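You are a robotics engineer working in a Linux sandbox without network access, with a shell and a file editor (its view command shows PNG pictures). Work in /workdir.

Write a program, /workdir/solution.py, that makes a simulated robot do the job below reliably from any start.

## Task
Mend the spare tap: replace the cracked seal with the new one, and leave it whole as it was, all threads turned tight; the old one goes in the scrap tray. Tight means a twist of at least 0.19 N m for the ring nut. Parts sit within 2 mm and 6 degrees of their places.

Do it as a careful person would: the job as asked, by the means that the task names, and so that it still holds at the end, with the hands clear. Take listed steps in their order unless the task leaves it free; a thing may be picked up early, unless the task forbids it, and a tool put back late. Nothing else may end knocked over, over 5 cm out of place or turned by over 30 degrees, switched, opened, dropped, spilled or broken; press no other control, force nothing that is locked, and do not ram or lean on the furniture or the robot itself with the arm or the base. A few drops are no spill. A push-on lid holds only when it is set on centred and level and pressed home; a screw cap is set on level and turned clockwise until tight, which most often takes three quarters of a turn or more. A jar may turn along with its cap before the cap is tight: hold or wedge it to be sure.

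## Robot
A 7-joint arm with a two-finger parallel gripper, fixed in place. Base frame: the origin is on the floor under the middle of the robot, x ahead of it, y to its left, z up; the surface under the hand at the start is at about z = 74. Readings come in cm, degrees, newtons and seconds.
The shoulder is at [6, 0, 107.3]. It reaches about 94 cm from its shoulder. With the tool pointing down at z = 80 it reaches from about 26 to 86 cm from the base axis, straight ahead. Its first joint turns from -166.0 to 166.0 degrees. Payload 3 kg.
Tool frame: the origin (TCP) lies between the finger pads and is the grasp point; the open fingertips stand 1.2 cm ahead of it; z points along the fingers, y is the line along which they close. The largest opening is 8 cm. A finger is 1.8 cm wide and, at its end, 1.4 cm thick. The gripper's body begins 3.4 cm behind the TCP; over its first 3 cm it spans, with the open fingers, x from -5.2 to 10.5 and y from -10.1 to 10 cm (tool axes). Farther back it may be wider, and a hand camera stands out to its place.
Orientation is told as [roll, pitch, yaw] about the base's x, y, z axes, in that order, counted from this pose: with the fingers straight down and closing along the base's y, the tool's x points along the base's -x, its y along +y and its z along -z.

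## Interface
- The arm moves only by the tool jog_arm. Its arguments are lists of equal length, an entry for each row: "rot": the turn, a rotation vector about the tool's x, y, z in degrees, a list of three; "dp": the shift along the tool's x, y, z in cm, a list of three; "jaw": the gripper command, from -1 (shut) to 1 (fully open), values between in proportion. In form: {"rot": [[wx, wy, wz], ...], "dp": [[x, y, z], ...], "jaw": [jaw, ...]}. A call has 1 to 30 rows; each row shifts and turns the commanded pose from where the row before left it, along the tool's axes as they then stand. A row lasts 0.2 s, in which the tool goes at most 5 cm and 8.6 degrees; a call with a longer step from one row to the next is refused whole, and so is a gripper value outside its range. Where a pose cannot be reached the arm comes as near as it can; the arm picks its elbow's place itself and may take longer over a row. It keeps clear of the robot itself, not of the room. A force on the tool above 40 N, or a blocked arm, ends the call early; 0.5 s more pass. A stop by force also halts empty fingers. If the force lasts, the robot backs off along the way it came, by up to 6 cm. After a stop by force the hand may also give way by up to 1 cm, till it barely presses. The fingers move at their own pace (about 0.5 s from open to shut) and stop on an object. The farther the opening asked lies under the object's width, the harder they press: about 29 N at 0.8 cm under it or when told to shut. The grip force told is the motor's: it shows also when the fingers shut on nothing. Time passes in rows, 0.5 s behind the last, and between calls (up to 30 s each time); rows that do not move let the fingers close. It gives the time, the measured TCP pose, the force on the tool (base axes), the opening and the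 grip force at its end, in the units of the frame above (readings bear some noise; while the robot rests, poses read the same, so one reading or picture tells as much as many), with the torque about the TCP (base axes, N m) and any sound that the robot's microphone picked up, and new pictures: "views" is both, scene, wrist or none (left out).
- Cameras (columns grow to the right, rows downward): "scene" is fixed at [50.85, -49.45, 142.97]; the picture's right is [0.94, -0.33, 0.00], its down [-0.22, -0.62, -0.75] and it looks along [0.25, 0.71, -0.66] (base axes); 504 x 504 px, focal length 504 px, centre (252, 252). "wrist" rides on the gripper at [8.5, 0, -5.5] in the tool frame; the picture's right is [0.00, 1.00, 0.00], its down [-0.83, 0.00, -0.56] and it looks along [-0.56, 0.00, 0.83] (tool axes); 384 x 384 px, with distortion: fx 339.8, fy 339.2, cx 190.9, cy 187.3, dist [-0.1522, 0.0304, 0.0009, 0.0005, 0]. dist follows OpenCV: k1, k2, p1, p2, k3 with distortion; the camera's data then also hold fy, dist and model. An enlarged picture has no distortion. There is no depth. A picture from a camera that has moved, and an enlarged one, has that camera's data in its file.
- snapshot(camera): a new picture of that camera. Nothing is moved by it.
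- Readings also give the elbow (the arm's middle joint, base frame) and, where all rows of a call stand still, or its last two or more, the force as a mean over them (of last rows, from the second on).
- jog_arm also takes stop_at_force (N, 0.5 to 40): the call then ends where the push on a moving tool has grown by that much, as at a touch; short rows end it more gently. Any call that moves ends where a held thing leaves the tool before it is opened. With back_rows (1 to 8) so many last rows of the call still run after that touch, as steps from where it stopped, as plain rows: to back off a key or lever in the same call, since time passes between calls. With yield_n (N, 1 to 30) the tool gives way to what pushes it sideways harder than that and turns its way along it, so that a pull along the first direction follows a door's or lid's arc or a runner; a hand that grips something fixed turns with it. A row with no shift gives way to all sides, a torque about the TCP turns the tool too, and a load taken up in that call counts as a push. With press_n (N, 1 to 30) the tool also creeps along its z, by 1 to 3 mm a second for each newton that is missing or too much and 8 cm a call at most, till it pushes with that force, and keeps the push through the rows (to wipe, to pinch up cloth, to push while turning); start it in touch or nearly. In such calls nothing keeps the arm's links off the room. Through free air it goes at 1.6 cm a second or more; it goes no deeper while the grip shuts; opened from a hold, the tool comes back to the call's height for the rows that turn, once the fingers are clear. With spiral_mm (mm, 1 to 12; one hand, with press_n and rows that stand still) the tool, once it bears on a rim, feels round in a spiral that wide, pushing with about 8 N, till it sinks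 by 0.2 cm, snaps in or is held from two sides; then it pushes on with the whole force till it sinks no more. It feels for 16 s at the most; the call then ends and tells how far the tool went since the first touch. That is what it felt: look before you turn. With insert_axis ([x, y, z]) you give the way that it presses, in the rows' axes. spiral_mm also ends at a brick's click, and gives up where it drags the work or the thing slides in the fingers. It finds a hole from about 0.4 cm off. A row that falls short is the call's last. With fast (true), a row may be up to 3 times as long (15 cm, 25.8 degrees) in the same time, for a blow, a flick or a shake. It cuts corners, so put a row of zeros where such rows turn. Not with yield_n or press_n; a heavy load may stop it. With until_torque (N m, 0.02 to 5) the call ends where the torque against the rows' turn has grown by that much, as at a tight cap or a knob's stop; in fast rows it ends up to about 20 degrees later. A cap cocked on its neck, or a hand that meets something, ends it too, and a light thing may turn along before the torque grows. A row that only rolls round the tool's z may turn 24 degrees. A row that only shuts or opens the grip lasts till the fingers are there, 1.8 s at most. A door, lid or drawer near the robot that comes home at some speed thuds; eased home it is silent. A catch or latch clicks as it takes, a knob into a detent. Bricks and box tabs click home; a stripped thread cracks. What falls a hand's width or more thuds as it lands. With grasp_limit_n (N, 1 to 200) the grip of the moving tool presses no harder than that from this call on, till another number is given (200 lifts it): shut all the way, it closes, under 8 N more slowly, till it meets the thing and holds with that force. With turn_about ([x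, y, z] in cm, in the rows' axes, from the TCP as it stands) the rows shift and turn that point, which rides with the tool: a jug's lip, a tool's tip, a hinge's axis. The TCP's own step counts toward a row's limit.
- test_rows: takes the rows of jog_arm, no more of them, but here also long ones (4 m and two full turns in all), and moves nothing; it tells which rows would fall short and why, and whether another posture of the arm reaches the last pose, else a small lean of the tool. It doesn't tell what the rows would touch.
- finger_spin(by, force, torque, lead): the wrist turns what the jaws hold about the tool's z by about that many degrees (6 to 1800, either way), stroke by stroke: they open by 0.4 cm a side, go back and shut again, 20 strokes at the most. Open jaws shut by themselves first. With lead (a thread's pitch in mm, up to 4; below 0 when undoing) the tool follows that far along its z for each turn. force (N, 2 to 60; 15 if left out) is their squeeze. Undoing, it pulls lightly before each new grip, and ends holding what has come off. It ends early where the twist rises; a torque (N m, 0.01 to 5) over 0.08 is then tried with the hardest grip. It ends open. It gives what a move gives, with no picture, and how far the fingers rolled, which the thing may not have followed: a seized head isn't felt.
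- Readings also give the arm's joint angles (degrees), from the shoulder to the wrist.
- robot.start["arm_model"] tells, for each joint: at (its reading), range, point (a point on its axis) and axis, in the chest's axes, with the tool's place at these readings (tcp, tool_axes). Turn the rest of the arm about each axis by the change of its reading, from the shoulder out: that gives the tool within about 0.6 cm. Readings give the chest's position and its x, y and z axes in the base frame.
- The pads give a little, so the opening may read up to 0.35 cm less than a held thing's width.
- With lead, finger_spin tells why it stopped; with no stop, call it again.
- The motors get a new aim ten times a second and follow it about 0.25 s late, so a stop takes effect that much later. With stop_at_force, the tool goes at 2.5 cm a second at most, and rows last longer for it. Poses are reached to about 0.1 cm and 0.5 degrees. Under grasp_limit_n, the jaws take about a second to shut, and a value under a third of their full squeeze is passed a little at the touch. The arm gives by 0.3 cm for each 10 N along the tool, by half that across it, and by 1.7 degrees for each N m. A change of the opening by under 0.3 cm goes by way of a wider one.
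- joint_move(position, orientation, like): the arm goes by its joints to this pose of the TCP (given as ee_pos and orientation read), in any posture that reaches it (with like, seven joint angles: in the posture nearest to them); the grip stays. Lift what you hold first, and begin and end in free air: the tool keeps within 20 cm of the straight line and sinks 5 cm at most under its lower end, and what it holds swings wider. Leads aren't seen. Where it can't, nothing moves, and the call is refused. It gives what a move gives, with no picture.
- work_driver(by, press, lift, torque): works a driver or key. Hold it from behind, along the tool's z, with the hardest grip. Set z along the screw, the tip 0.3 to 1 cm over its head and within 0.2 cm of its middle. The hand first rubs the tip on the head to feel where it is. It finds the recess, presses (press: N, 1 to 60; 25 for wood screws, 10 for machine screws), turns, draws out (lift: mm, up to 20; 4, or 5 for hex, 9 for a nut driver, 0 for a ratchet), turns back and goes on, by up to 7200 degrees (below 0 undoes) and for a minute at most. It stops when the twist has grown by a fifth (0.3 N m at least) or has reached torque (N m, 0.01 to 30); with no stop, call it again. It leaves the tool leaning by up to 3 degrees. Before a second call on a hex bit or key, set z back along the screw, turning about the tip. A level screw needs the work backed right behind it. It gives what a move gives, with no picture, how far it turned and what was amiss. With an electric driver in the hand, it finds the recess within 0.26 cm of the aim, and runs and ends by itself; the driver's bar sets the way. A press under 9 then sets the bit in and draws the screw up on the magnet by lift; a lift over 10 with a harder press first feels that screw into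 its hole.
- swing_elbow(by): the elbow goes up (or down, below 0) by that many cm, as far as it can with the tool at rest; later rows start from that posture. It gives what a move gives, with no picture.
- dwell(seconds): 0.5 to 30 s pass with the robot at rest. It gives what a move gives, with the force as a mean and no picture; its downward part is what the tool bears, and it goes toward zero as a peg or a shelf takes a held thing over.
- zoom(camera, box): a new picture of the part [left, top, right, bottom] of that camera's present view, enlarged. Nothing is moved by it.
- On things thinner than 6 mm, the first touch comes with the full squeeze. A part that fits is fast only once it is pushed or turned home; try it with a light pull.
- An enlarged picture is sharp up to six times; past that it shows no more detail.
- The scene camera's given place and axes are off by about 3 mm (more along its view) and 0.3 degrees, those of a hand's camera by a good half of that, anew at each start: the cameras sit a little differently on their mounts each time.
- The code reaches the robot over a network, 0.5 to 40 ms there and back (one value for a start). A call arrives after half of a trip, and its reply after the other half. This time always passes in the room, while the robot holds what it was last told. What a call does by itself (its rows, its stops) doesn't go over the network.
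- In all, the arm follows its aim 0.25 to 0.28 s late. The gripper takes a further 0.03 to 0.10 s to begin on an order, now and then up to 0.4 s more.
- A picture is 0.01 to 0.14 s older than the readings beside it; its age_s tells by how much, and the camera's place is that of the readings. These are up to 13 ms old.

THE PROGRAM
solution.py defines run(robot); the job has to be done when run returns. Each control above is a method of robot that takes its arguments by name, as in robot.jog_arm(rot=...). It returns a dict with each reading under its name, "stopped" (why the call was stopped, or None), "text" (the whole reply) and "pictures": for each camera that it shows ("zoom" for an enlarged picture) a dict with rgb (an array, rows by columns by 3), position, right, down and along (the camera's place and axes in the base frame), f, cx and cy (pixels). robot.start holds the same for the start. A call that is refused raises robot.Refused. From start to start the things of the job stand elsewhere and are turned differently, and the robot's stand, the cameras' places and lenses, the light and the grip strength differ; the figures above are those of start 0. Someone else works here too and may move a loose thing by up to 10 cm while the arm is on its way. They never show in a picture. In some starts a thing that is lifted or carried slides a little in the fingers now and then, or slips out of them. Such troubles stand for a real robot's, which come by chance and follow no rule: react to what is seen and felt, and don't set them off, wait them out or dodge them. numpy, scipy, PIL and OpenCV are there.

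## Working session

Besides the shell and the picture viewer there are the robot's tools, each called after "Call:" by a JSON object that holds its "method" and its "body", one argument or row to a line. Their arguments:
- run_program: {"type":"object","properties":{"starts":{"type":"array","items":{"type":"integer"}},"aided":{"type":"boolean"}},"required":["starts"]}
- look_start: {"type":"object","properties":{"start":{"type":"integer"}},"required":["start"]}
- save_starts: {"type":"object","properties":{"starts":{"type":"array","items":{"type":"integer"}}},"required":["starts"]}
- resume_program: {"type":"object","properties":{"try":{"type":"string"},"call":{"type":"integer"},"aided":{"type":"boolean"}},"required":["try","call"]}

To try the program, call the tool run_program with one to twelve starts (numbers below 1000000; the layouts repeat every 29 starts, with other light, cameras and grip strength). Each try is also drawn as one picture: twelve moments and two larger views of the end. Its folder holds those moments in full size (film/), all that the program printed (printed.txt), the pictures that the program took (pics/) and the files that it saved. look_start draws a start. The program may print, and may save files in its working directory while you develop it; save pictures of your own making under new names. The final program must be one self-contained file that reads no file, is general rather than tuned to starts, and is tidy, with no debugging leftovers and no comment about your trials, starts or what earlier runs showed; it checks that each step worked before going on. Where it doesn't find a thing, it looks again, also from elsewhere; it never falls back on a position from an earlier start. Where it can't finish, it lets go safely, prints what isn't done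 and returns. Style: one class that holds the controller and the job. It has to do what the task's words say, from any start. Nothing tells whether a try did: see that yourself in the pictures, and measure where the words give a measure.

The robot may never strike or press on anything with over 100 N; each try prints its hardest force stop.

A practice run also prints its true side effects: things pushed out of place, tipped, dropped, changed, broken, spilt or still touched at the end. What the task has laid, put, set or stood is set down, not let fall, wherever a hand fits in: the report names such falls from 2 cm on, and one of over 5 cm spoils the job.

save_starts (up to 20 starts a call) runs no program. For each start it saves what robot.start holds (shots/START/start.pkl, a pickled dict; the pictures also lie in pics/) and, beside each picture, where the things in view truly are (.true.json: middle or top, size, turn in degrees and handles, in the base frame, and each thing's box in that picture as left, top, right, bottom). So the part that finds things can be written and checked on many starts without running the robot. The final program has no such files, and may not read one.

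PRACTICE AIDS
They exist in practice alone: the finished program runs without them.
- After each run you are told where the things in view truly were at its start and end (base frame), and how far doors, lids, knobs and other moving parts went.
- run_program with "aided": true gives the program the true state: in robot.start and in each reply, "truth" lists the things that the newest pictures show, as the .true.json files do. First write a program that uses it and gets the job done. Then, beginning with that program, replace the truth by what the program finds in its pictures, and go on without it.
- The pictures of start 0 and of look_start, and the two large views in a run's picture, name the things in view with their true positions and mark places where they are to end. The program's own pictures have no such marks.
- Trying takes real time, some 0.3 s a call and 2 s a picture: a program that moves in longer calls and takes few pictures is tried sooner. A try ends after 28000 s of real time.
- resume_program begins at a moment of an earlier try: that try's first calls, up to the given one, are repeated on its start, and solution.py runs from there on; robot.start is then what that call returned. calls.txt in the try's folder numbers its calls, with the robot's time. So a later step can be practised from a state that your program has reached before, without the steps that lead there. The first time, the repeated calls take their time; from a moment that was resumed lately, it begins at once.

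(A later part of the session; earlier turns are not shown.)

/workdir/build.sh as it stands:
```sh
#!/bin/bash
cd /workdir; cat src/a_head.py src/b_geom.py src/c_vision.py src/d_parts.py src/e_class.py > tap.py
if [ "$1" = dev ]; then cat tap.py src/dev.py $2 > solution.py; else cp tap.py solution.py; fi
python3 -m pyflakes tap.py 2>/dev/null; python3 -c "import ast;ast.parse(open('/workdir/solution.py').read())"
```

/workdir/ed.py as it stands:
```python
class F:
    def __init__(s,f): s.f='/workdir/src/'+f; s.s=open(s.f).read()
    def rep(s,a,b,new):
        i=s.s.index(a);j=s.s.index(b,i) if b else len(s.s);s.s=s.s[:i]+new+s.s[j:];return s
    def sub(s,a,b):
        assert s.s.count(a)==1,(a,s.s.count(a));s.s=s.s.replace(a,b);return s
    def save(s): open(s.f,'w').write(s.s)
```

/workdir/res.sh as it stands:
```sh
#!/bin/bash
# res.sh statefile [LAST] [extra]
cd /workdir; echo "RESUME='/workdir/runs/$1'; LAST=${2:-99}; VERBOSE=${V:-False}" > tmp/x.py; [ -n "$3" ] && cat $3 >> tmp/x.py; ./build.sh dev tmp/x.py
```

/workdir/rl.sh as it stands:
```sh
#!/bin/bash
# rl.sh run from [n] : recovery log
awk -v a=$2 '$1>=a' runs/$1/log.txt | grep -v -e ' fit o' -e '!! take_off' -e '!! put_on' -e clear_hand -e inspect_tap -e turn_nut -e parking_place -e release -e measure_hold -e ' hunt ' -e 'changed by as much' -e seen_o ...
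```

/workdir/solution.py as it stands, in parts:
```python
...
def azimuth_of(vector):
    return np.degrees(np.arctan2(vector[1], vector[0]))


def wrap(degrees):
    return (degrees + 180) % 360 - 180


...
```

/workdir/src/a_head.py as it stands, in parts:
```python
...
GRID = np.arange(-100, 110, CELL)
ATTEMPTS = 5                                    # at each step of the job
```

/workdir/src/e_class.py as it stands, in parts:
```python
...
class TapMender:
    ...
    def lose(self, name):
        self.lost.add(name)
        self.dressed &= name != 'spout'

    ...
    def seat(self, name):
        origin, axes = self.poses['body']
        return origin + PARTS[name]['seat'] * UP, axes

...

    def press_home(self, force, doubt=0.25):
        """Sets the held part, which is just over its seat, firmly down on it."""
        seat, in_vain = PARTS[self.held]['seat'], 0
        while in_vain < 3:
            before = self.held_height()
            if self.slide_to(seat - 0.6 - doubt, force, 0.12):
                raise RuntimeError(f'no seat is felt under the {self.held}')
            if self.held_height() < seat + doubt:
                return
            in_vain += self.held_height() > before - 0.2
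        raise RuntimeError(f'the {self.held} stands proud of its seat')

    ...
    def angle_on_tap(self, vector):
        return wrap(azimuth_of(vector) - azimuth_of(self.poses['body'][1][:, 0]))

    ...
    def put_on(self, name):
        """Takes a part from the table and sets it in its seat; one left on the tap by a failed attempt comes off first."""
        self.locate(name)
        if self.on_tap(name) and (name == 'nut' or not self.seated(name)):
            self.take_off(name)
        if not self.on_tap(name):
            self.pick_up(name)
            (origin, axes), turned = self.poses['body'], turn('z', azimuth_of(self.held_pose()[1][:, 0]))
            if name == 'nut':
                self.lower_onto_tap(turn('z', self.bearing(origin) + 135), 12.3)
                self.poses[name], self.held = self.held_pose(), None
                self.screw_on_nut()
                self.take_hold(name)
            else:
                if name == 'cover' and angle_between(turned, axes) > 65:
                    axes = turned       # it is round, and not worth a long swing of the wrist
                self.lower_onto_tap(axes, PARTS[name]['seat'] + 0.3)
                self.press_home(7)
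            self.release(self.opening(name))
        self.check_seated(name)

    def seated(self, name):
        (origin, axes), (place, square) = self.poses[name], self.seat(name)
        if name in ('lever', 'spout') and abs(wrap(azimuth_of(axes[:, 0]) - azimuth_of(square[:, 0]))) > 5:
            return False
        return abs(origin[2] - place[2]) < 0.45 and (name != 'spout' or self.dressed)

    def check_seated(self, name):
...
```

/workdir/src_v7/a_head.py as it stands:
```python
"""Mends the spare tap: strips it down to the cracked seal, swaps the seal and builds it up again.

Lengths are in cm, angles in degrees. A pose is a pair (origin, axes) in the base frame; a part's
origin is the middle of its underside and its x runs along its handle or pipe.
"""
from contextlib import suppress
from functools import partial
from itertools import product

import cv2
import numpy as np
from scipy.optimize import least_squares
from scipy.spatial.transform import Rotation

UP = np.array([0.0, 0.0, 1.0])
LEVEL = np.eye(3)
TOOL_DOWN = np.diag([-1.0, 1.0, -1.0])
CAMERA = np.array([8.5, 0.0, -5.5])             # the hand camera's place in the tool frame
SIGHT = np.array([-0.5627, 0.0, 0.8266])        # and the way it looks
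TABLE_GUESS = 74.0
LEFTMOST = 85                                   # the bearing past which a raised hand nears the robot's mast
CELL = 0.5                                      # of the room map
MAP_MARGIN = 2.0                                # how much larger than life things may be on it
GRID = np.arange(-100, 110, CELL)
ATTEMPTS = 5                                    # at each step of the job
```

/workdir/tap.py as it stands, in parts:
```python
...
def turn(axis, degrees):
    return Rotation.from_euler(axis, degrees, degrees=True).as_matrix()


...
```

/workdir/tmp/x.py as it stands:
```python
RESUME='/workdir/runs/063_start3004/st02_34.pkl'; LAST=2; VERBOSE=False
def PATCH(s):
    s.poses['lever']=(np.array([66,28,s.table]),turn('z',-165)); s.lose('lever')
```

```bash
cd /workdir && ./rl.sh 067_start3002 0 30; cat > tmp/p3004.py <<'E'
def PATCH(s):
    s.poses['lever']=(np.array([66,28,s.table]),turn('z',-165)); s.lose('lever')
E
./res.sh 063_start3004/st02_34.pkl 2 tmp/p3004.py
```

```text
 394.1 new_things v1 [[59.4, 32.2, 74.0], [67.8, 28.8, 74.0], [78.6, 16.9, 74.0]] 
 400.1 match spout [2, 3] 0.48/0 0.29/90 0.31/90 o002
 400.1 examine spout [78.58 16.88 73.95] True [82.84 20.51 73.95] az -150.1 lean 0 TRUE [77.2, 17.2, 77.2] yaw -58.0 tilt 0 [74.0, 80.4] 
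 410.4 confirm spout True [82.66 19.9 73.95] az -154.9 TRUE [77.2, 17.2, 77.2] yaw -58.0 tilt 0 [74.0, 80.4] 
 443.3 new_things v5 [[44.1, 29.5, 74.0], [59.0, 31.8, 74.0], [72.3, 58.8, 74.0], [85.9, 22.3, 74.0], [76.5, 68.8, 74.0]] 
 449.2 match spout [6, 7] 0.51/0 0.29/90 0.30/90 o006
 449.2 examine spout [44.1 29.48 73.95] True [48.33 32.64 73.95] az -134.9 lean 0 TRUE [44.1, 28.2, 77.2] yaw -45.0 tilt 0 [74.0, 80.4] 
 449.2 dress_spout False TRUE [48.7, 32.0, 79.5] yaw -43.0 tilt 0 [79.0, 80.0] 
 502.9 dress_spout True TRUE [48.3, 32.5, 79.5] yaw -43.0 tilt 0 [79.0, 80.0] 
 511.9 confirm spout True [48.26 32.68 73.95] az -133.5 TRUE [44.0, 28.2, 77.2] yaw -45.0 tilt 0 [74.0, 80.4] 
 538.0 lower_onto_tap [56.46 54.83 79.69] F [-0.7, 0.0, -2.3] q [33, 40, 16, 104, -31, 24, -143] 
 541.2 press_home [56.4 54.86 79.48] F [3.2, 0.1, -0.1] 
 549.5 put_on spout ===== 
```

Call:
{"method": "resume_program", "body": {
  "try": "062_start3004",
  "call": 51,
  "aided": true
}}

```text
start 3004: the program ran to its end; ended at 162 s after 66 calls; force stops 0; side effects: none; picture: runs/068_start3004/film.png
truly, at the start (base frame, cm): tap body middle [76.2, 13.5, 82.2], turned -75.0 degrees; new seal middle [54.6, 12.1, 74.5], turned 113.0 degrees; tap spout middle [70.1, 12.0, 82.7], turned -75.0 degrees; glide ring middle [76.1, 13.5, 85.0], turned -75.0 degrees; cover ring middle [76.2, 13.5, 87.9], turned -75.0 degrees; tap lever middle [73.5, 12.8, 90.0], turned -75.0 degrees; ring nut middle [76.2, 13.5, 86.4], turned -75.0 degrees; cracked seal middle [76.2, 13.5, 79.0], turned -75.0 degrees; scrap top [70.8, -8.0, 74.4], turned -74.0 degrees; scrap tray middle [70.8, -8.0, 75.2], turned -74.0 degrees; soap bottle middle [65.0, -29.0, 79.4],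 turned -90.0 degrees
truly, at the end (base frame, cm): tap body middle [76.2, 13.5, 82.2], turned -75.0 degrees; new seal middle [54.6, 12.1, 74.5], turned 113.0 degrees; tap spout middle [70.1, 12.0, 82.7], turned -75.0 degrees; glide ring middle [76.1, 13.5, 85.0], turned -75.0 degrees; cover ring middle [76.2, 13.5, 87.9], turned -75.0 degrees; tap lever middle [62.7, 26.9, 75.4], turned 8.0 degrees; ring nut middle [76.2, 13.5, 86.4], turned -75.0 degrees; cracked seal middle [76.2, 13.5, 79.0], turned -75.0 degrees; scrap top [70.8, -8.0, 74.4], turned -74.0 degrees; leaflet middle [100.0, 14.6, 87.3], turned -94.0 degrees
The tap is whole again with its new seal, and the old seal lies in the tray.
```

```bash
cd /workdir && ./rl.sh 068_start3004 0 40
```

```text
 68.8 new_things v1 [[77.9, 53.1, 74.0]] 
 75.3 match lever [2, 3] 0.33/0 0.57/180 0.19/90 0.22/90 o002
 75.3 examine lever [77.88 53.12 73.98] True [76.48 51.7 76.76] az 36.9 lean 180 TRUE [78.6, 53.2, 75.4] yaw -53.0 tilt 180 [74.0, 76.8] 
 92.9 seize lever w 3.90 tcp [76.34 51.62 75.85] F [0.4, 0.6, -0.4] q [37, 83, -2, 40, 4, 27, -3] 
 99.8 swing REFUSED [ 42. 43. 0. 70. -60. 114. -55.] 
 119.4 lay_out [63.49 33.63 79.9 ] 
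 119.4 turn_over lever 
 124.2 new_things v4 [[63.8, 28.0, 74.0], [71.0, 57.2, 74.0]] 
 130.4 match lever [5, 6] 0.54/0 0.36/180 0.24/90 0.24/90 o004
 130.4 examine lever [63.75 28. 73.98] True [63.81 30.44 73.98] az -82.1 lean 0 TRUE [64.2, 27.6, 75.4] yaw 8.0 tilt 0 [74.0, 76.8] 
 138.0 confirm lever True [63.81 30.4 73.98] az -82.0 TRUE [64.2, 27.6, 75.4] yaw 8.0 tilt 0 [74.0, 76.8] 
 159.0 confirm lever True [62.33 29.79 73.98] az -81.9 TRUE [62.7, 26.9, 75.4] yaw 8.0 tilt 0 [74.0, 76.8] 
 159.0 take_off lever ===== 
```

```bash
cd /workdir; rm -rf src_v8; cp -r src src_v8; grep -l "left the fingers" runs/*/printed.txt | sed -E 's/.*start([0-9]+).*/\1/' | sort -n | uniq -c | tr '\n' ';'; ./build.sh dev; cat chk.py | head -30; df -h /workdir | tail -1
```

```text
      2 2;      1 3;      2 4;      2 7;      3 10;      1 12;      2 19;      3 21;      1 25;      1 26;      3 27;      2 28;      1 29;      1 47;      1 51;      1 1004;      1 1007;      1 1009;      1 1016;      1 1017;      3 1021;      1 1022;      2 1024;      1 1029;      1 1031;      1 2004;      3 3000;      2 3002;      1 3004;import sys,glob,re
for d in sorted(glob.glob(f'runs/{sys.argv[1]}_*'), key=lambda d:int(d.split('start')[1])):
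    print(d, '|', open(d+'/printed.txt').read().strip().replace('\n',' / ')[:400])
/dev/vda        252G   17G   65G  21% /
```

Call:
{"method": "run_program", "body": {
  "starts": [19,21,25,1004,1007,1009,1016,1021,1024,2004,3000,3004],
  "aided": true
}}

```text
start 19: the program ran to its end; ended at 589 s after 387 calls; force stops 0; side effects: none; picture: runs/069_start19/film.png
truly, at the start (base frame, cm): tap body middle [72.3, 11.5, 82.2], turned -101.0 degrees; new seal middle [57.8, -0.7, 74.5], turned -98.0 degrees; tap spout middle [66.2, 12.7, 82.7], turned -101.0 degrees; glide ring middle [72.3, 11.5, 85.0], turned -101.0 degrees; cover ring middle [72.3, 11.5, 87.9], turned -101.0 degrees; tap lever middle [69.6, 12.1, 90.0], turned -101.0 degrees; ring nut middle [72.3, 11.5, 86.4], turned -101.0 degrees; cracked seal middle [72.3, 11.5, 79.0], turned -101.0 degrees; scrap top [54.6, 11.6, 74.4], turned 173.0 degrees
truly, at the end (base frame, cm): tap body middle [72.3, 11.5, 82.2], turned -101.0 degrees; new seal middle [72.4, 11.5, 79.0], turned 140.0 degrees; tap spout middle [66.3, 12.7, 82.7], turned -102.0 degrees; glide ring middle [72.4, 11.5, 85.0], turned -103.0 degrees; cover ring middle [72.4, 11.5, 87.9], turned -101.0 degrees; tap lever middle [69.6, 12.1, 90.0], turned -101.0 degrees; ring nut middle [72.3, 11.5, 86.4], turned 108.0 degrees; cracked seal middle [54.1, 11.9, 74.9], turned -83.0 degrees; scrap top [54.6, 11.6, 74.4], turned 173.0 degrees; scrap tray middle [54.6, 11.6, 75.2], turned 173.0 degrees; leaflet middle [96.4, 7.3, 87.3], turned -90.0 degrees
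The tap is whole again with its new seal, and the old seal lies in the tray.

start 21: the program ran to its end; ended at 890 s after 600 calls; force stops 0; side effects: none; picture: runs/069_start21/film.png
truly, at the start (base frame, cm): tap body middle [77.6, -2.5, 82.2], turned -89.0 degrees; new seal middle [65.7, 7.3, 74.5], turned 8.0 degrees; tap spout middle [71.4, -2.7, 82.7], turned -89.0 degrees; glide ring middle [77.6, -2.5, 85.0], turned -89.0 degrees; cover ring middle [77.6, -2.5, 87.9], turned -89.0 degrees; tap lever middle [74.9, -2.6, 90.0], turned -89.0 degrees; ring nut middle [77.6, -2.5, 86.4], turned -89.0 degrees; cracked seal middle [77.6, -2.5, 79.0], turned -89.0 degrees; scrap top [63.1, -27.5, 74.4], turned 135.0 degrees
truly, at the end (base frame, cm): tap body middle [77.6, -2.5, 82.2], turned -89.0 degrees; new seal middle [77.7, -2.5, 79.0], turned -30.0 degrees; tap spout middle [71.5, -2.7, 82.7], turned -89.0 degrees; glide ring middle [77.7, -2.5, 85.0], turned -91.0 degrees; cover ring middle [77.6, -2.4, 87.9], turned -87.0 degrees; tap lever middle [74.9, -2.6, 90.0], turned -89.0 degrees; ring nut middle [77.6, -2.5, 86.4], turned -86.0 degrees; cracked seal middle [62.8, -26.7, 74.9], turned -91.0 degrees; scrap top [63.1, -27.5, 74.4], turned 135.0 degrees; leaflet middle [97.5, 2.2, 87.3], turned -95.0 degrees; scrap tray middle [63.1, -27.5, 75.2], turned 135.0 degrees
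Trying to take off the lever: the lever left the fingers
Trying to take off the lever: the lever left the fingers
Trying to take off the lever: the lever left the fingers
Trying to put back the spout: the spout does not sit as it should
Trying to put back the cover: the hand met something on its way down to the cover
The tap is whole again with its new seal, and the old seal lies in the tray.

start 25: the program ran to its end; ended at 595 s after 381 calls; force stops 0; side effects: none; picture: runs/069_start25/film.png
truly, at the start (base frame, cm): tap body middle [79.6, 28.3, 82.2], turned -100.0 degrees; new seal middle [65.2, -1.9, 74.5], turned -138.0 degrees; tap spout middle [73.5, 29.4, 82.7], turned -100.0 degrees; glide ring middle [79.5, 28.3, 85.0], turned -100.0 degrees; cover ring middle [79.6, 28.3, 87.9], turned -100.0 degrees; tap lever middle [76.8, 28.8, 90.0], turned -100.0 degrees; ring nut middle [79.6, 28.3, 86.4], turned -100.0 degrees; cracked seal middle [79.6, 28.3, 79.0], turned -100.0 degrees; scrap top [56.8, 18.6, 74.4], turned -177.0 degrees
truly, at the end (base frame, cm): tap body middle [79.6, 28.3, 82.2], turned -100.0 degrees; new seal middle [79.6, 28.3, 79.0], turned -117.0 degrees; tap spout middle [73.5, 29.4, 82.7], turned -101.0 degrees; glide ring middle [79.6, 28.3, 85.0], turned -102.0 degrees; cover ring middle [79.6, 28.4, 87.9], turned -100.0 degrees; tap lever middle [76.9, 28.8, 90.0], turned -100.0 degrees; ring nut middle [79.6, 28.3, 86.4], turned -149.0 degrees; cracked seal middle [56.2, 18.9, 74.9], turned -101.0 degrees; scrap top [56.8, 18.6, 74.4], turned -177.0 degrees; scrap tray middle [56.8, 18.6, 75.2], turned -177.0 degrees; leaflet middle [101.5, 20.2, 87.3], turned -97.0 degrees
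The tap is whole again with its new seal, and the old seal lies in the tray.

start 1004: the program ran to its end; ended at 719 s after 466 calls; force stops 0; side effects: none; picture: runs/069_start1004/film.png
truly, at the start (base frame, cm): tap body middle [68.8, 23.8, 82.2], turned -146.0 degrees; new seal middle [62.0, 9.4, 74.5], turned -102.0 degrees; tap spout middle [65.3, 29.0, 82.7], turned -146.0 degrees; glide ring middle [68.7, 23.9, 85.0], turned -146.0 degrees; cover ring middle [68.8, 23.8, 87.9], turned -146.0 degrees; tap lever middle [67.2, 26.1, 90.0], turned -146.0 degrees; ring nut middle [68.8, 23.8, 86.4], turned -146.0 degrees; cracked seal middle [68.8, 23.8, 79.0], turned -146.0 degrees; scrap top [77.6, 3.9, 74.4], turned -102.0 degrees
truly, at the end (base frame, cm): tap body middle [68.8, 23.8, 82.2], turned -146.0 degrees; new seal middle [68.8, 23.8, 79.0], turned 164.0 degrees; tap spout middle [65.3, 28.9, 82.7], turned -146.0 degrees; glide ring middle [68.8, 23.8, 85.0], turned -146.0 degrees; cover ring middle [68.8, 23.9, 87.9], turned -146.0 degrees; tap lever middle [67.3, 26.1, 90.0], turned -146.0 degrees; ring nut middle [68.8, 23.8, 86.4], turned -160.0 degrees; cracked seal middle [77.2, 4.3, 74.9], turned -146.0 degrees; scrap top [77.6, 4.0, 74.4], turned -102.0 degrees; scrap tray middle [77.6, 4.0, 75.2], turned -102.0 degrees
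Trying to put back the lever: the lever left the fingers
The tap is whole again with its new seal, and the old seal lies in the tray.

start 1007: the program ran to its end; ended at 667 s after 441 calls; force stops 0; side effects: none; picture: runs/069_start1007/film.png
truly, at the start (base frame, cm): tap body middle [77.6, -2.5, 82.2], turned -89.0 degrees; new seal middle [65.7, 7.3, 74.5], turned 8.0 degrees; tap spout middle [71.4, -2.6, 82.7], turned -89.0 degrees; glide ring middle [77.6, -2.5, 85.0], turned -89.0 degrees; cover ring middle [77.6, -2.5, 87.9], turned -89.0 degrees; tap lever middle [74.9, -2.5, 90.0], turned -89.0 degrees; ring nut middle [77.6, -2.5, 86.4], turned -89.0 degrees; cracked seal middle [77.6, -2.5, 79.0], turned -89.0 degrees; scrap top [63.1, -27.4, 74.4], turned 135.0 degrees; pump collar middle [56.0, -47.0, 75.4], turned -90.0 degrees; soap bottle middle [65.0, -44.0, 79.4], turned -90.0 degrees; scrap tray middle [63.1, -27.4, 75.2], turned 135.0 degrees
truly, at the end (base frame, cm): tap body middle [77.6, -2.5, 82.2], turned -89.0 degrees; new seal middle [77.7, -2.5, 79.0], turned 10.0 degrees; tap spout middle [71.5, -2.6, 82.7], turned -89.0 degrees; glide ring middle [77.7, -2.5, 85.0], turned -89.0 degrees; cover ring middle [77.7, -2.5, 87.9], turned -71.0 degrees; tap lever middle [74.9, -2.5, 90.0], turned -89.0 degrees; ring nut middle [77.6, -2.5, 86.4], turned 86.0 degrees; cracked seal middle [62.8, -26.6, 74.9], turned -107.0 degrees; scrap top [63.1, -27.5, 74.4], turned 135.0 degrees; leaflet middle [97.5, 2.2, 87.3], turned -94.0 degrees; scrap tray middle [63.1, -27.5, 75.2], turned 135.0 degrees
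Trying to put back the nut: the nut left the fingers
Trying to put back the cover: the fingers shut to 0.0 cm instead of on the cover
The tap is whole again with its new seal, and the old seal lies in the tray.

start 1009: the program ran to its end; ended at 862 s after 543 calls; force stops 0; side effects: none; picture: runs/069_start1009/film.png
truly, at the start (base frame, cm): tap body middle [38.8, 57.0, 82.2], turned -63.0 degrees; new seal middle [56.6, 32.9, 74.5], turned 91.0 degrees; tap spout middle [33.3, 54.1, 82.7], turned -63.0 degrees; glide ring middle [38.7, 57.0, 85.0], turned -63.0 degrees; cover ring middle [38.8, 57.0, 87.9], turned -63.0 degrees; tap lever middle [36.3, 55.7, 90.0], turned -63.0 degrees; ring nut middle [38.8, 57.0, 86.4], turned -63.0 degrees; cracked seal middle [38.8, 57.0, 79.0], turned -63.0 degrees; scrap top [60.2, 51.1, 74.4], turned -62.0 degrees; pump collar middle [62.2, 17.0, 75.4], turned -45.0 degrees; soap bottle middle [66.5, 25.5, 79.4], turned -45.0 degrees
truly, at the end (base frame, cm): tap body middle [38.8, 57.0, 82.2], turned -63.0 degrees; new seal middle [38.8, 57.0, 79.0], turned 101.0 degrees; tap spout middle [33.3, 54.2, 82.7], turned -64.0 degrees; glide ring middle [38.9, 57.0, 85.0], turned -65.0 degrees; cover ring middle [38.9, 57.0, 87.9], turned -62.0 degrees; tap lever middle [36.3, 55.7, 90.0], turned -63.0 degrees; ring nut middle [38.8, 57.0, 86.4], turned -178.0 degrees; cracked seal middle [59.6, 50.7, 74.9], turned -48.0 degrees; scrap top [60.3, 51.1, 74.4], turned -62.0 degrees; scrap tray middle [60.3, 51.1, 75.2], turned -62.0 degrees
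Trying to take off the lever: the lever left the fingers
Trying to take off the lever: the lever left the fingers
Trying to take off the lever: the lever left the fingers
The tap is whole again with its new seal, and the old seal lies in the tray.

start 1016: the program ran to its end; ended at 628 s after 405 calls; force stops 0; side effects: none; picture: runs/069_start1016/film.png
truly, at the start (base frame, cm): tap body middle [66.1, 26.8, 82.2], turned -121.0 degrees; new seal middle [68.5, 3.3, 74.5], turned 135.0 degrees; tap spout middle [60.8, 30.0, 82.7], turned -121.0 degrees; glide ring middle [66.0, 26.8, 85.0], turned -121.0 degrees; cover ring middle [66.1, 26.8, 87.9], turned -121.0 degrees; tap lever middle [63.7, 28.2, 90.0], turned -121.0 degrees; ring nut middle [66.1, 26.8, 86.4], turned -121.0 degrees; cracked seal middle [66.1, 26.8, 79.0], turned -121.0 degrees; scrap top [48.4, 15.0, 74.4], turned 179.0 degrees; scrap tray middle [48.4, 15.0, 75.2], turned 179.0 degrees; soap bottle middle [55.0, -29.0, 79.4], turned -90.0 degrees
truly, at the end (base frame, cm): tap body middle [66.1, 26.8, 82.2], turned -121.0 degrees; new seal middle [66.1, 26.7, 79.0], turned 136.0 degrees; tap spout middle [60.8, 29.9, 82.7], turned -121.0 degrees; glide ring middle [66.1, 26.7, 85.0], turned -122.0 degrees; cover ring middle [66.1, 26.8, 87.9], turned -121.0 degrees; tap lever middle [63.7, 28.2, 90.0], turned -121.0 degrees; ring nut middle [66.1, 26.8, 86.4], turned -88.0 degrees; cracked seal middle [48.9, 14.1, 74.9], turned -127.0 degrees; scrap top [48.3, 14.7, 74.4], turned 179.0 degrees; scrap tray middle [48.3, 14.7, 75.2], turned 179.0 degrees; leaflet middle [91.4, 23.5, 87.3], turned -91.0 degrees
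Trying to take off the spout: the spout left the fingers
The tap is whole again with its new seal, and the old seal lies in the tray.

start 1021: the program ran to its end; ended at 621 s after 404 calls; force stops 0; side effects: none; picture: runs/069_start1021/film.png
truly, at the start (base frame, cm): tap body middle [76.6, 3.7, 82.2], turned -122.0 degrees; new seal middle [57.7, 11.7, 74.5], turned 100.0 degrees; tap spout middle [71.4, 7.0, 82.7], turned -122.0 degrees; glide ring middle [76.6, 3.7, 85.0], turned -122.0 degrees; cover ring middle [76.6, 3.7, 87.9], turned -122.0 degrees; tap lever middle [74.3, 5.2, 90.0], turned -122.0 degrees; ring nut middle [76.6, 3.7, 86.4], turned -122.0 degrees; cracked seal middle [76.6, 3.7, 79.0], turned -122.0 degrees; scrap top [71.2, -21.3, 74.4], turned -69.0 degrees; pump collar middle [56.0, -42.0, 75.4], turned -90.0 degrees; soap bottle middle [65.0, -39.0, 79.4], turned -90.0 degrees; pump head middle [56.1, -51.5, 75.1], turned -90.0 degrees
truly, at the end (base frame, cm): tap body middle [76.6, 3.7, 82.2], turned -122.0 degrees; new seal middle [76.7, 3.7, 79.0], turned 88.0 degrees; tap spout middle [71.4, 6.9, 82.7], turned -123.0 degrees; glide ring middle [76.6, 3.6, 85.0], turned -124.0 degrees; cover ring middle [76.7, 3.7, 87.9], turned -122.0 degrees; tap lever middle [74.3, 5.1, 90.0], turned -122.0 degrees; ring nut middle [76.6, 3.7, 86.4], turned 14.0 degrees; cracked seal middle [70.7, -20.6, 74.9], turned -128.0 degrees; scrap top [71.2, -21.3, 74.4], turned -69.0 degrees; leaflet middle [99.9, -3.6, 87.3], turned -95.0 degrees; scrap tray middle [71.2, -21.3, 75.2], turned -69.0 degrees
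The tap is whole again with its new seal, and the old seal lies in the tray.

start 1024: the program ran to its end; ended at 637 s after 424 calls; force stops 0; side effects: none; picture: runs/069_start1024/film.png
truly, at the start (base frame, cm): tap body middle [66.9, 21.6, 82.2], turned -72.0 degrees; new seal middle [50.2, 6.6, 74.5], turned -101.0 degrees; tap spout middle [61.0, 19.7, 82.7], turned -72.0 degrees; glide ring middle [66.8, 21.6, 85.0], turned -72.0 degrees; cover ring middle [66.9, 21.6, 87.9], turned -72.0 degrees; tap lever middle [64.2, 20.8, 90.0], turned -72.0 degrees; ring nut middle [66.9, 21.6, 86.4], turned -72.0 degrees; cracked seal middle [66.9, 21.6, 79.0], turned -72.0 degrees; scrap top [66.8, -4.0, 74.4], turned -126.0 degrees
truly, at the end (base frame, cm): tap body middle [66.9, 21.6, 82.2], turned -72.0 degrees; new seal middle [66.9, 21.7, 79.0], turned 172.0 degrees; tap spout middle [61.0, 19.8, 82.7], turned -73.0 degrees; glide ring middle [66.9, 21.6, 85.0], turned -73.0 degrees; cover ring middle [66.9, 21.6, 87.9], turned -76.0 degrees; tap lever middle [64.3, 20.7, 90.0], turned -72.0 degrees; ring nut middle [66.9, 21.6, 86.4], turned -15.0 degrees; cracked seal middle [66.7, -3.7, 74.9], turned -82.0 degrees; scrap top [66.9, -4.0, 74.4], turned -126.0 degrees; scrap tray middle [66.9, -4.0, 75.2], turned -126.0 degrees; leaflet middle [93.4, 16.6, 87.3], turned -96.0 degrees
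Trying to put back the nut: the fingers shut to 0.0 cm instead of on the nut
The tap is whole again with its new seal, and the old seal lies in the tray.

start 2004: the program ran to its end; ended at 605 s after 392 calls; force stops 0; side effects: none; picture: runs/069_start2004/film.png
truly, at the start (base frame, cm): tap body middle [64.4, 17.5, 82.2], turned -24.0 degrees; new seal middle [45.5, -3.1, 74.5], turned 83.0 degrees; tap spout middle [61.9, 11.9, 82.7], turned -24.0 degrees; glide ring middle [64.4, 17.5, 85.0], turned -24.0 degrees; cover ring middle [64.4, 17.5, 87.9], turned -24.0 degrees; tap lever middle [63.3, 15.0, 90.0], turned -24.0 degrees; ring nut middle [64.4, 17.5, 86.4], turned -24.0 degrees; cracked seal middle [64.4, 17.5, 79.0], turned -24.0 degrees; scrap top [67.4, -0.6, 74.4], turned -167.0 degrees
truly, at the end (base frame, cm): tap body middle [64.4, 17.5, 82.2], turned -24.0 degrees; new seal middle [64.4, 17.5, 79.0], turned 122.0 degrees; tap spout middle [61.9, 11.9, 82.7], turned -25.0 degrees; glide ring middle [64.5, 17.6, 85.0], turned -24.0 degrees; cover ring middle [64.4, 17.5, 87.9], turned -24.0 degrees; tap lever middle [63.3, 15.0, 90.0], turned -24.0 degrees; ring nut middle [64.4, 17.5, 86.4], turned 4.0 degrees; cracked seal middle [66.9, 1.7, 74.9], turned -28.0 degrees; scrap top [67.4, -0.6, 74.4], turned -167.0 degrees; scrap tray middle [67.4, -0.6, 75.2], turned -167.0 degrees; leaflet middle [88.5, 14.9, 87.3], turned -96.0 degrees
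The tap is whole again with its new seal, and the old seal lies in the tray.

start 3000: the program ran to its end; ended at 604 s after 385 calls; force stops 0; side effects: none; picture: runs/069_start3000/film.png
truly, at the start (base frame, cm): tap body middle [71.4, 12.5, 82.2], turned -97.0 degrees; new seal middle [50.0, -1.1, 74.5], turned -116.0 degrees; tap spout middle [65.3, 13.3, 82.7], turned -97.0 degrees; glide ring middle [71.4, 12.5, 85.0], turned -97.0 degrees; cover ring middle [71.4, 12.5, 87.9], turned -97.0 degrees; tap lever middle [68.7, 12.8, 90.0], turned -97.0 degrees; ring nut middle [71.4, 12.5, 86.4], turned -97.0 degrees; cracked seal middle [71.4, 12.5, 79.0], turned -97.0 degrees; scrap top [68.2, -9.1, 74.4], turned -118.0 degrees
truly, at the end (base frame, cm): tap body middle [71.4, 12.5, 82.2], turned -97.0 degrees; new seal middle [71.4, 12.5, 79.0], turned -106.0 degrees; tap spout middle [65.4, 13.3, 82.7], turned -98.0 degrees; glide ring middle [71.5, 12.5, 85.0], turned -108.0 degrees; cover ring middle [71.4, 12.4, 87.9], turned -101.0 degrees; tap lever middle [68.7, 12.9, 90.0], turned -97.0 degrees; ring nut middle [71.4, 12.5, 86.4], turned -108.0 degrees; cracked seal middle [67.7, -8.6, 74.9], turned -106.0 degrees; scrap top [68.2, -9.2, 74.4], turned -118.0 degrees; scrap tray middle [68.2, -9.2, 75.2], turned -118.0 degrees; leaflet middle [95.8, 4.7, 87.3], turned -100.0 degrees
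The tap is whole again with its new seal, and the old seal lies in the tray.

start 3004: the program ran to its end; ended at 664 s after 437 calls; force stops 0; side effects: none; picture: runs/069_start3004/film.png
truly, at the start (base frame, cm): tap body middle [76.2, 13.5, 82.2], turned -75.0 degrees; new seal middle [54.6, 12.1, 74.5], turned 113.0 degrees; tap spout middle [70.1, 12.0, 82.7], turned -75.0 degrees; glide ring middle [76.1, 13.5, 85.0], turned -75.0 degrees; cover ring middle [76.2, 13.5, 87.9], turned -75.0 degrees; tap lever middle [73.5, 12.8, 90.0], turned -75.0 degrees; ring nut middle [76.2, 13.5, 86.4], turned -75.0 degrees; cracked seal middle [76.2, 13.5, 79.0], turned -75.0 degrees; scrap top [70.8, -8.0, 74.4], turned -74.0 degrees; scrap tray middle [70.8, -8.0, 75.2], turned -74.0 degrees; soap bottle middle [65.0, -29.0, 79.4], turned -90.0 degrees
truly, at the end (base frame, cm): tap body middle [76.2, 13.5, 82.2], turned -76.0 degrees; new seal middle [76.2, 13.5, 79.0], turned 128.0 degrees; tap spout middle [70.2, 12.0, 82.7], turned -76.0 degrees; glide ring middle [76.2, 13.5, 85.0], turned -77.0 degrees; cover ring middle [76.2, 13.5, 87.9], turned -75.0 degrees; tap lever middle [73.5, 12.9, 90.0], turned -76.0 degrees; ring nut middle [76.2, 13.5, 86.4], turned -130.0 degrees; cracked seal middle [70.1, -7.3, 74.9], turned -92.0 degrees; scrap top [70.8, -8.0, 74.4], turned -74.0 degrees; scrap tray middle [70.8, -8.0, 75.2], turned -74.0 degrees; leaflet middle [100.0, 14.6, 87.3], turned -94.0 degrees
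Trying to put back the spout: the spout stands proud of its seat
The tap is whole again with its new seal, and the old seal lies in the tray.
```

```bash
cd /workdir; for r in 21 1009; do echo == $r; grep -e "!! " -e "left the tool" -e seize -e "examine.*True" -e lay_out runs/069_start$r/log.txt | grep -v -e "!! take_off" | sed -E 's/  +/ /g' | cut -c1-150 | head -22; done
```

```text
== 21
 63.5 STOP [70.54 21.49 95.45] [-1.1, 2.8, -0.3] [-0.2, -0.1, 0.02] 0.0 stopped in row 12: the held thing left the tool; the commanded pose is
 78.7 examine lever [70.75 6.5 74. ] True [65.26 4.99 76.78] az 13.5 lean 180 TRUE [68.0, 5.7, 76.0] yaw -77.0 tilt 178 [74.5, 77.6] [4.5s]
 140.4 seize lever w 1.54 tcp [70.11 6.43 75.42] F [0.4, 3.3, 1.7] q [5, 44, 1, 103, -1, 32, 15] 
 156.0 lay_out [72.41 24.9 79.14] 
 167.1 examine lever [69.75 25.5 74. ] True [67.48 25.46 76.78] az -9.5 lean 180 TRUE [70.2, 25.1, 75.4] yaw -100.0 tilt 180 [74.0, 76.8] [4.4s]
 185.5 seize lever w 3.88 tcp [67.31 25.5 75.79] F [-0.4, 0.4, 0.1] q [40, 47, -22, 108, -53, 3, 90] 
 209.1 STOP [58.65 22.89 77.13] [0.7, 1.4, 0.5] [0.01, -0.01, 0.0] 2.62 stopped in row 2: the held thing left the tool; the commanded pose is 
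 209.1 !! lay_out RuntimeError('the lever left the fingers')
 209.1 !! turn_over RuntimeError('the lever left the fingers')
 227.3 examine lever [54.28 23.94 74. ] True [56.21 23.26 74. ] az 171.6 lean 0 TRUE [53.5, 23.8, 75.4] yaw -100.0 tilt 0 [74.0, 76.8] [5.6s]
 250.6 STOP [69.55 23.28 90.49] [1.7, 0.5, -3.0] [-0.05, 0.23, -0.02] 0.16 stopped in row 4: the held thing left the tool; the commanded pose is 
 267.4 examine lever [76.25 19.75 74. ] True [78.3 21.27 74. ] az -130.8 lean 0 TRUE [76.6, 19.3, 75.4] yaw -40.0 tilt 0 [74.0, 76.8] [5.3s]
 672.0 !! put_on RuntimeError('the spout does not sit as it should')
 795.3 !! grasp RuntimeError('the hand met something on its way down to the cover')
 795.3 !! put_on RuntimeError('the hand met something on its way down to the cover')
 818.0 examine cover [ 76.75 -22.75 74. ] True [ 77.38 -22.65 74. ] az 0.0 lean 0 TRUE [77.5, -22.5, 74.7] yaw -87.0 tilt 0 [74.0, 75.4] [2.1s]
== 1009
 67.3 STOP [20.91 65. 95.53] [-0.1, -1.3, 0.1] [0.01, -0.01, 0.03] 0.0 stopped in row 9: the held thing left the tool; the commanded pose is 
 84.2 examine lever [11.88 87.66 74.03] True [11.7 86.17 76.81] az 120.3 lean 180 TRUE [10.7, 88.9, 75.4] yaw 18.0 tilt 180 [74.0, 76.8] [4.9s]
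 116.5 seize lever w 3.87 tcp [11.69 86.14 75.69] F [-0.4, -0.5, 1.0] q [87, 80, -5, 45, 62, 30, 99] 
 120.3 STOP [11.76 86.27 89.78] [0.7, 0.1, 3.5] [-0.15, -0.1, 0.0] 0.0 stopped in row 8: the held thing left the tool; the commanded pose is 
 120.3 !! rise RuntimeError('the lever left the fingers')
 120.3 !! lay_out RuntimeError('the lever left the fingers')
 120.3 !! move_aside RuntimeError('the lever left the fingers')
 120.3 !! turn_over RuntimeError('the lever left the fingers')
 138.8 examine lever [11.25 87.5 74.03] True [11.74 86.02 76.81] az 112.3 lean 180 TRUE [10.6, 88.7, 75.4] yaw 22.0 tilt 180 [74.0, 76.8] [5.0s]
 173.0 seize lever w 3.90 tcp [11.73 86.02 75.74] F [0.4, -1.0, 0.8] q [60, 90, 48, 52, -39, 16, -207] 
 195.0 lay_out [16.05 67.4 78.56] [2.3s]
 206.1 examine lever [21. 66.75 74.03] True [18.87 66.93 76.81] az -9.0 lean 180 TRUE [21.5, 66.6, 75.4] yaw -98.0 tilt 180 [74.0, 76.8] [5.7s]
 225.2 seize lever w 3.86 tcp [18.72 66.92 75.88] F [0.9, -0.7, -0.1] q [104, 55, -23, 90, -16, 44, 111] 
 230.4 STOP [18.75 66.91 98.89] [0.2, -0.4, 0.9] [0.03, 0.01, 0.01] 0.0 stopped in row 12: the held thing left the tool; the commanded pose is
 230.4 !! rise RuntimeError('the lever left the fingers')
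 230.4 !! swing_over RuntimeError('the lever left the fingers')
 230.4 !! lay_out RuntimeError('the lever left the fingers')
 230.4 !! turn_over RuntimeError('the lever left the fingers')
 246.6 examine lever [18.76 56.19 74.03] True [15.53 56.75 75.95] az 32.3 lean 90 TRUE [18.5, 57.1, 75.5] yaw 40.0 tilt 89 [72.8, 78.3] [5.1s]
 279.6 examine lever [17.68 58.09 74.03] True [14.96 57.78 74.03] az 21.2 lean 0 TRUE [17.4, 58.8, 75.4] yaw 111.0 tilt 0 [74.0, 76.8] [5.0s]
```

```bash
cd /workdir && grep -B9 -m1 "does not sit" runs/069_start21/log.txt | grep -v ' fit o' | sed -E 's/  +/ /g' | cut -c1-150; echo; grep -B14 -m1 "stands proud" runs/069_start3004/log.txt | grep -v ' fit o'| sed -E 's/  +/ /g' | cut -c1-130;  grep -A12 -m1 "stands proud" runs/069_start3004/log.txt | grep seen_on | cut -c1-170
```

```text
 663.0 give_way False [72.64 -2.81 83.38] F [-0.29, -0.02, -0.04] 
 663.0 press_home [77.65 -2.71 79.57] F [-0.7, -0.1, -1.0] 
 665.8 release spout [77.65 -2.71 79.57] 
 672.0 inspect_tap [77.64 -2.59 74. ] az -178.4 TRUE [77.6, -2.5, 82.2] yaw -89.0 tilt 0 [74.0, 90.4] 
 672.0 seen_on_tap spout True [77.57 -2.61 79.53] az -172.4 dz 0.03 TRUE [71.5, -2.8, 82.6] yaw -88.0 tilt 2 [79.1, 86.1] 
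 672.0 !! put_on RuntimeError('the spout does not sit as it should')

 370.2 confirm spout True [70.09 41.71 74. ] az 134.9 TRUE [65.6, 45.9, 77.2] yaw -135.0 tilt 0 [74.0, 80.4] 
 379.3 grasp spout err [ 0.01 -0. -0.1 ] F [0.1, -0.2, 0.4] [ 3.77 -0. 4.93] pitch 16.1 w 1.85 q [39, 60, 1, 69, -22, 51, -82] cle
 386.6 measure_hold spout {} [ 3.79 -0.01 4.94] pitch 16.3 w 1.85 -> [76.2 13.64 92.45] TRUE [70.1, 12.0, 95.7] yaw -76.0 tilt 0 [
 396.8 give_way True [71.42 12.33 88.45] F [0.4, 1.06, -2.25] 
 399.9 lower_onto_tap [76.31 13.65 79.85] F [-1.0, -0.2, 1.2] q [0, 35, 9, 113, -15, 17, -173] 
 401.4 STOP [71.37 12.41 83.44] [-0.7, -0.9, 0.4] [0.02, 0.0, -0.01] 1.87 stopped in row 5: the force on the tool changed by as mu
 402.6 give_way False [71.37 12.41 83.44] F [-0.78, -0.6, 0.08] 
 404.3 STOP [71.36 12.4 83.41] [-2.1, -0.6, 0.9] [0.02, 0.0, 0.01] 1.85 stopped in row 6: the force on the tool changed by as much
 405.4 give_way False [71.38 12.39 83.42] F [-0.07, -0.29, -0.45] 
 406.9 STOP [71.36 12.4 83.41] [-1.1, -0.5, 1.7] [0.0, 0.01, 0.0] 1.85 stopped in row 5: the force on the tool changed by as much 
 408.0 give_way False [71.38 12.44 83.42] F [-0.94, -1.03, 0.02] 
 408.0 !! press_home RuntimeError('the spout stands proud of its seat')
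```

```bash
cd /workdir && PYTHONPATH=.:$PYTHONPATH python3 - <<'E'
from ed import F
f=F('e_class.py')
f.sub("                self.press_home(7)\n","                self.press_home(7, 0.4 if name == 'spout' else 0.25)\n")
f.sub("def press_home(self, force, doubt=0.25):","def press_home(self, force, doubt):")
f.sub('''        (origin, axes), (place, square) = self.poses[name], self.seat(name)
        if name in ('lever', 'spout') and abs(wrap(azimuth_of(axes[:, 0]) - azimuth_of(square[:, 0]))) > 5:
            return False
        return abs(origin[2] - place[2]) < 0.45 and (name != 'spout' or self.dressed)
''','''        """Whether a part sits in its place. The spout may point a little aside: it is swivelled true at the end."""
        origin, axes = self.poses[name]
        if abs(self.angle_on_tap(axes[:, 0])) > {'lever': 5, 'spout': 12}.get(name, 180):
            return False
        return abs(origin[2] - self.seat(name)[0][2]) < 0.45 and (name != 'spout' or self.dressed)
''')
f.save()
F('a_head.py').sub("ATTEMPTS = 5 ","ATTEMPTS = 8 ").save()
E
./build.sh && md5sum solution.py && cp solution.py solution_v9.txt && rm -rf src_v9 && cp -r src src_v9 && wc -l solution.py && grep -c "truth\|pickle" solution.py
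```

```text
3a52aa23b725a80fcaaa89d59b279d72  solution.py
1904 solution.py
0
```

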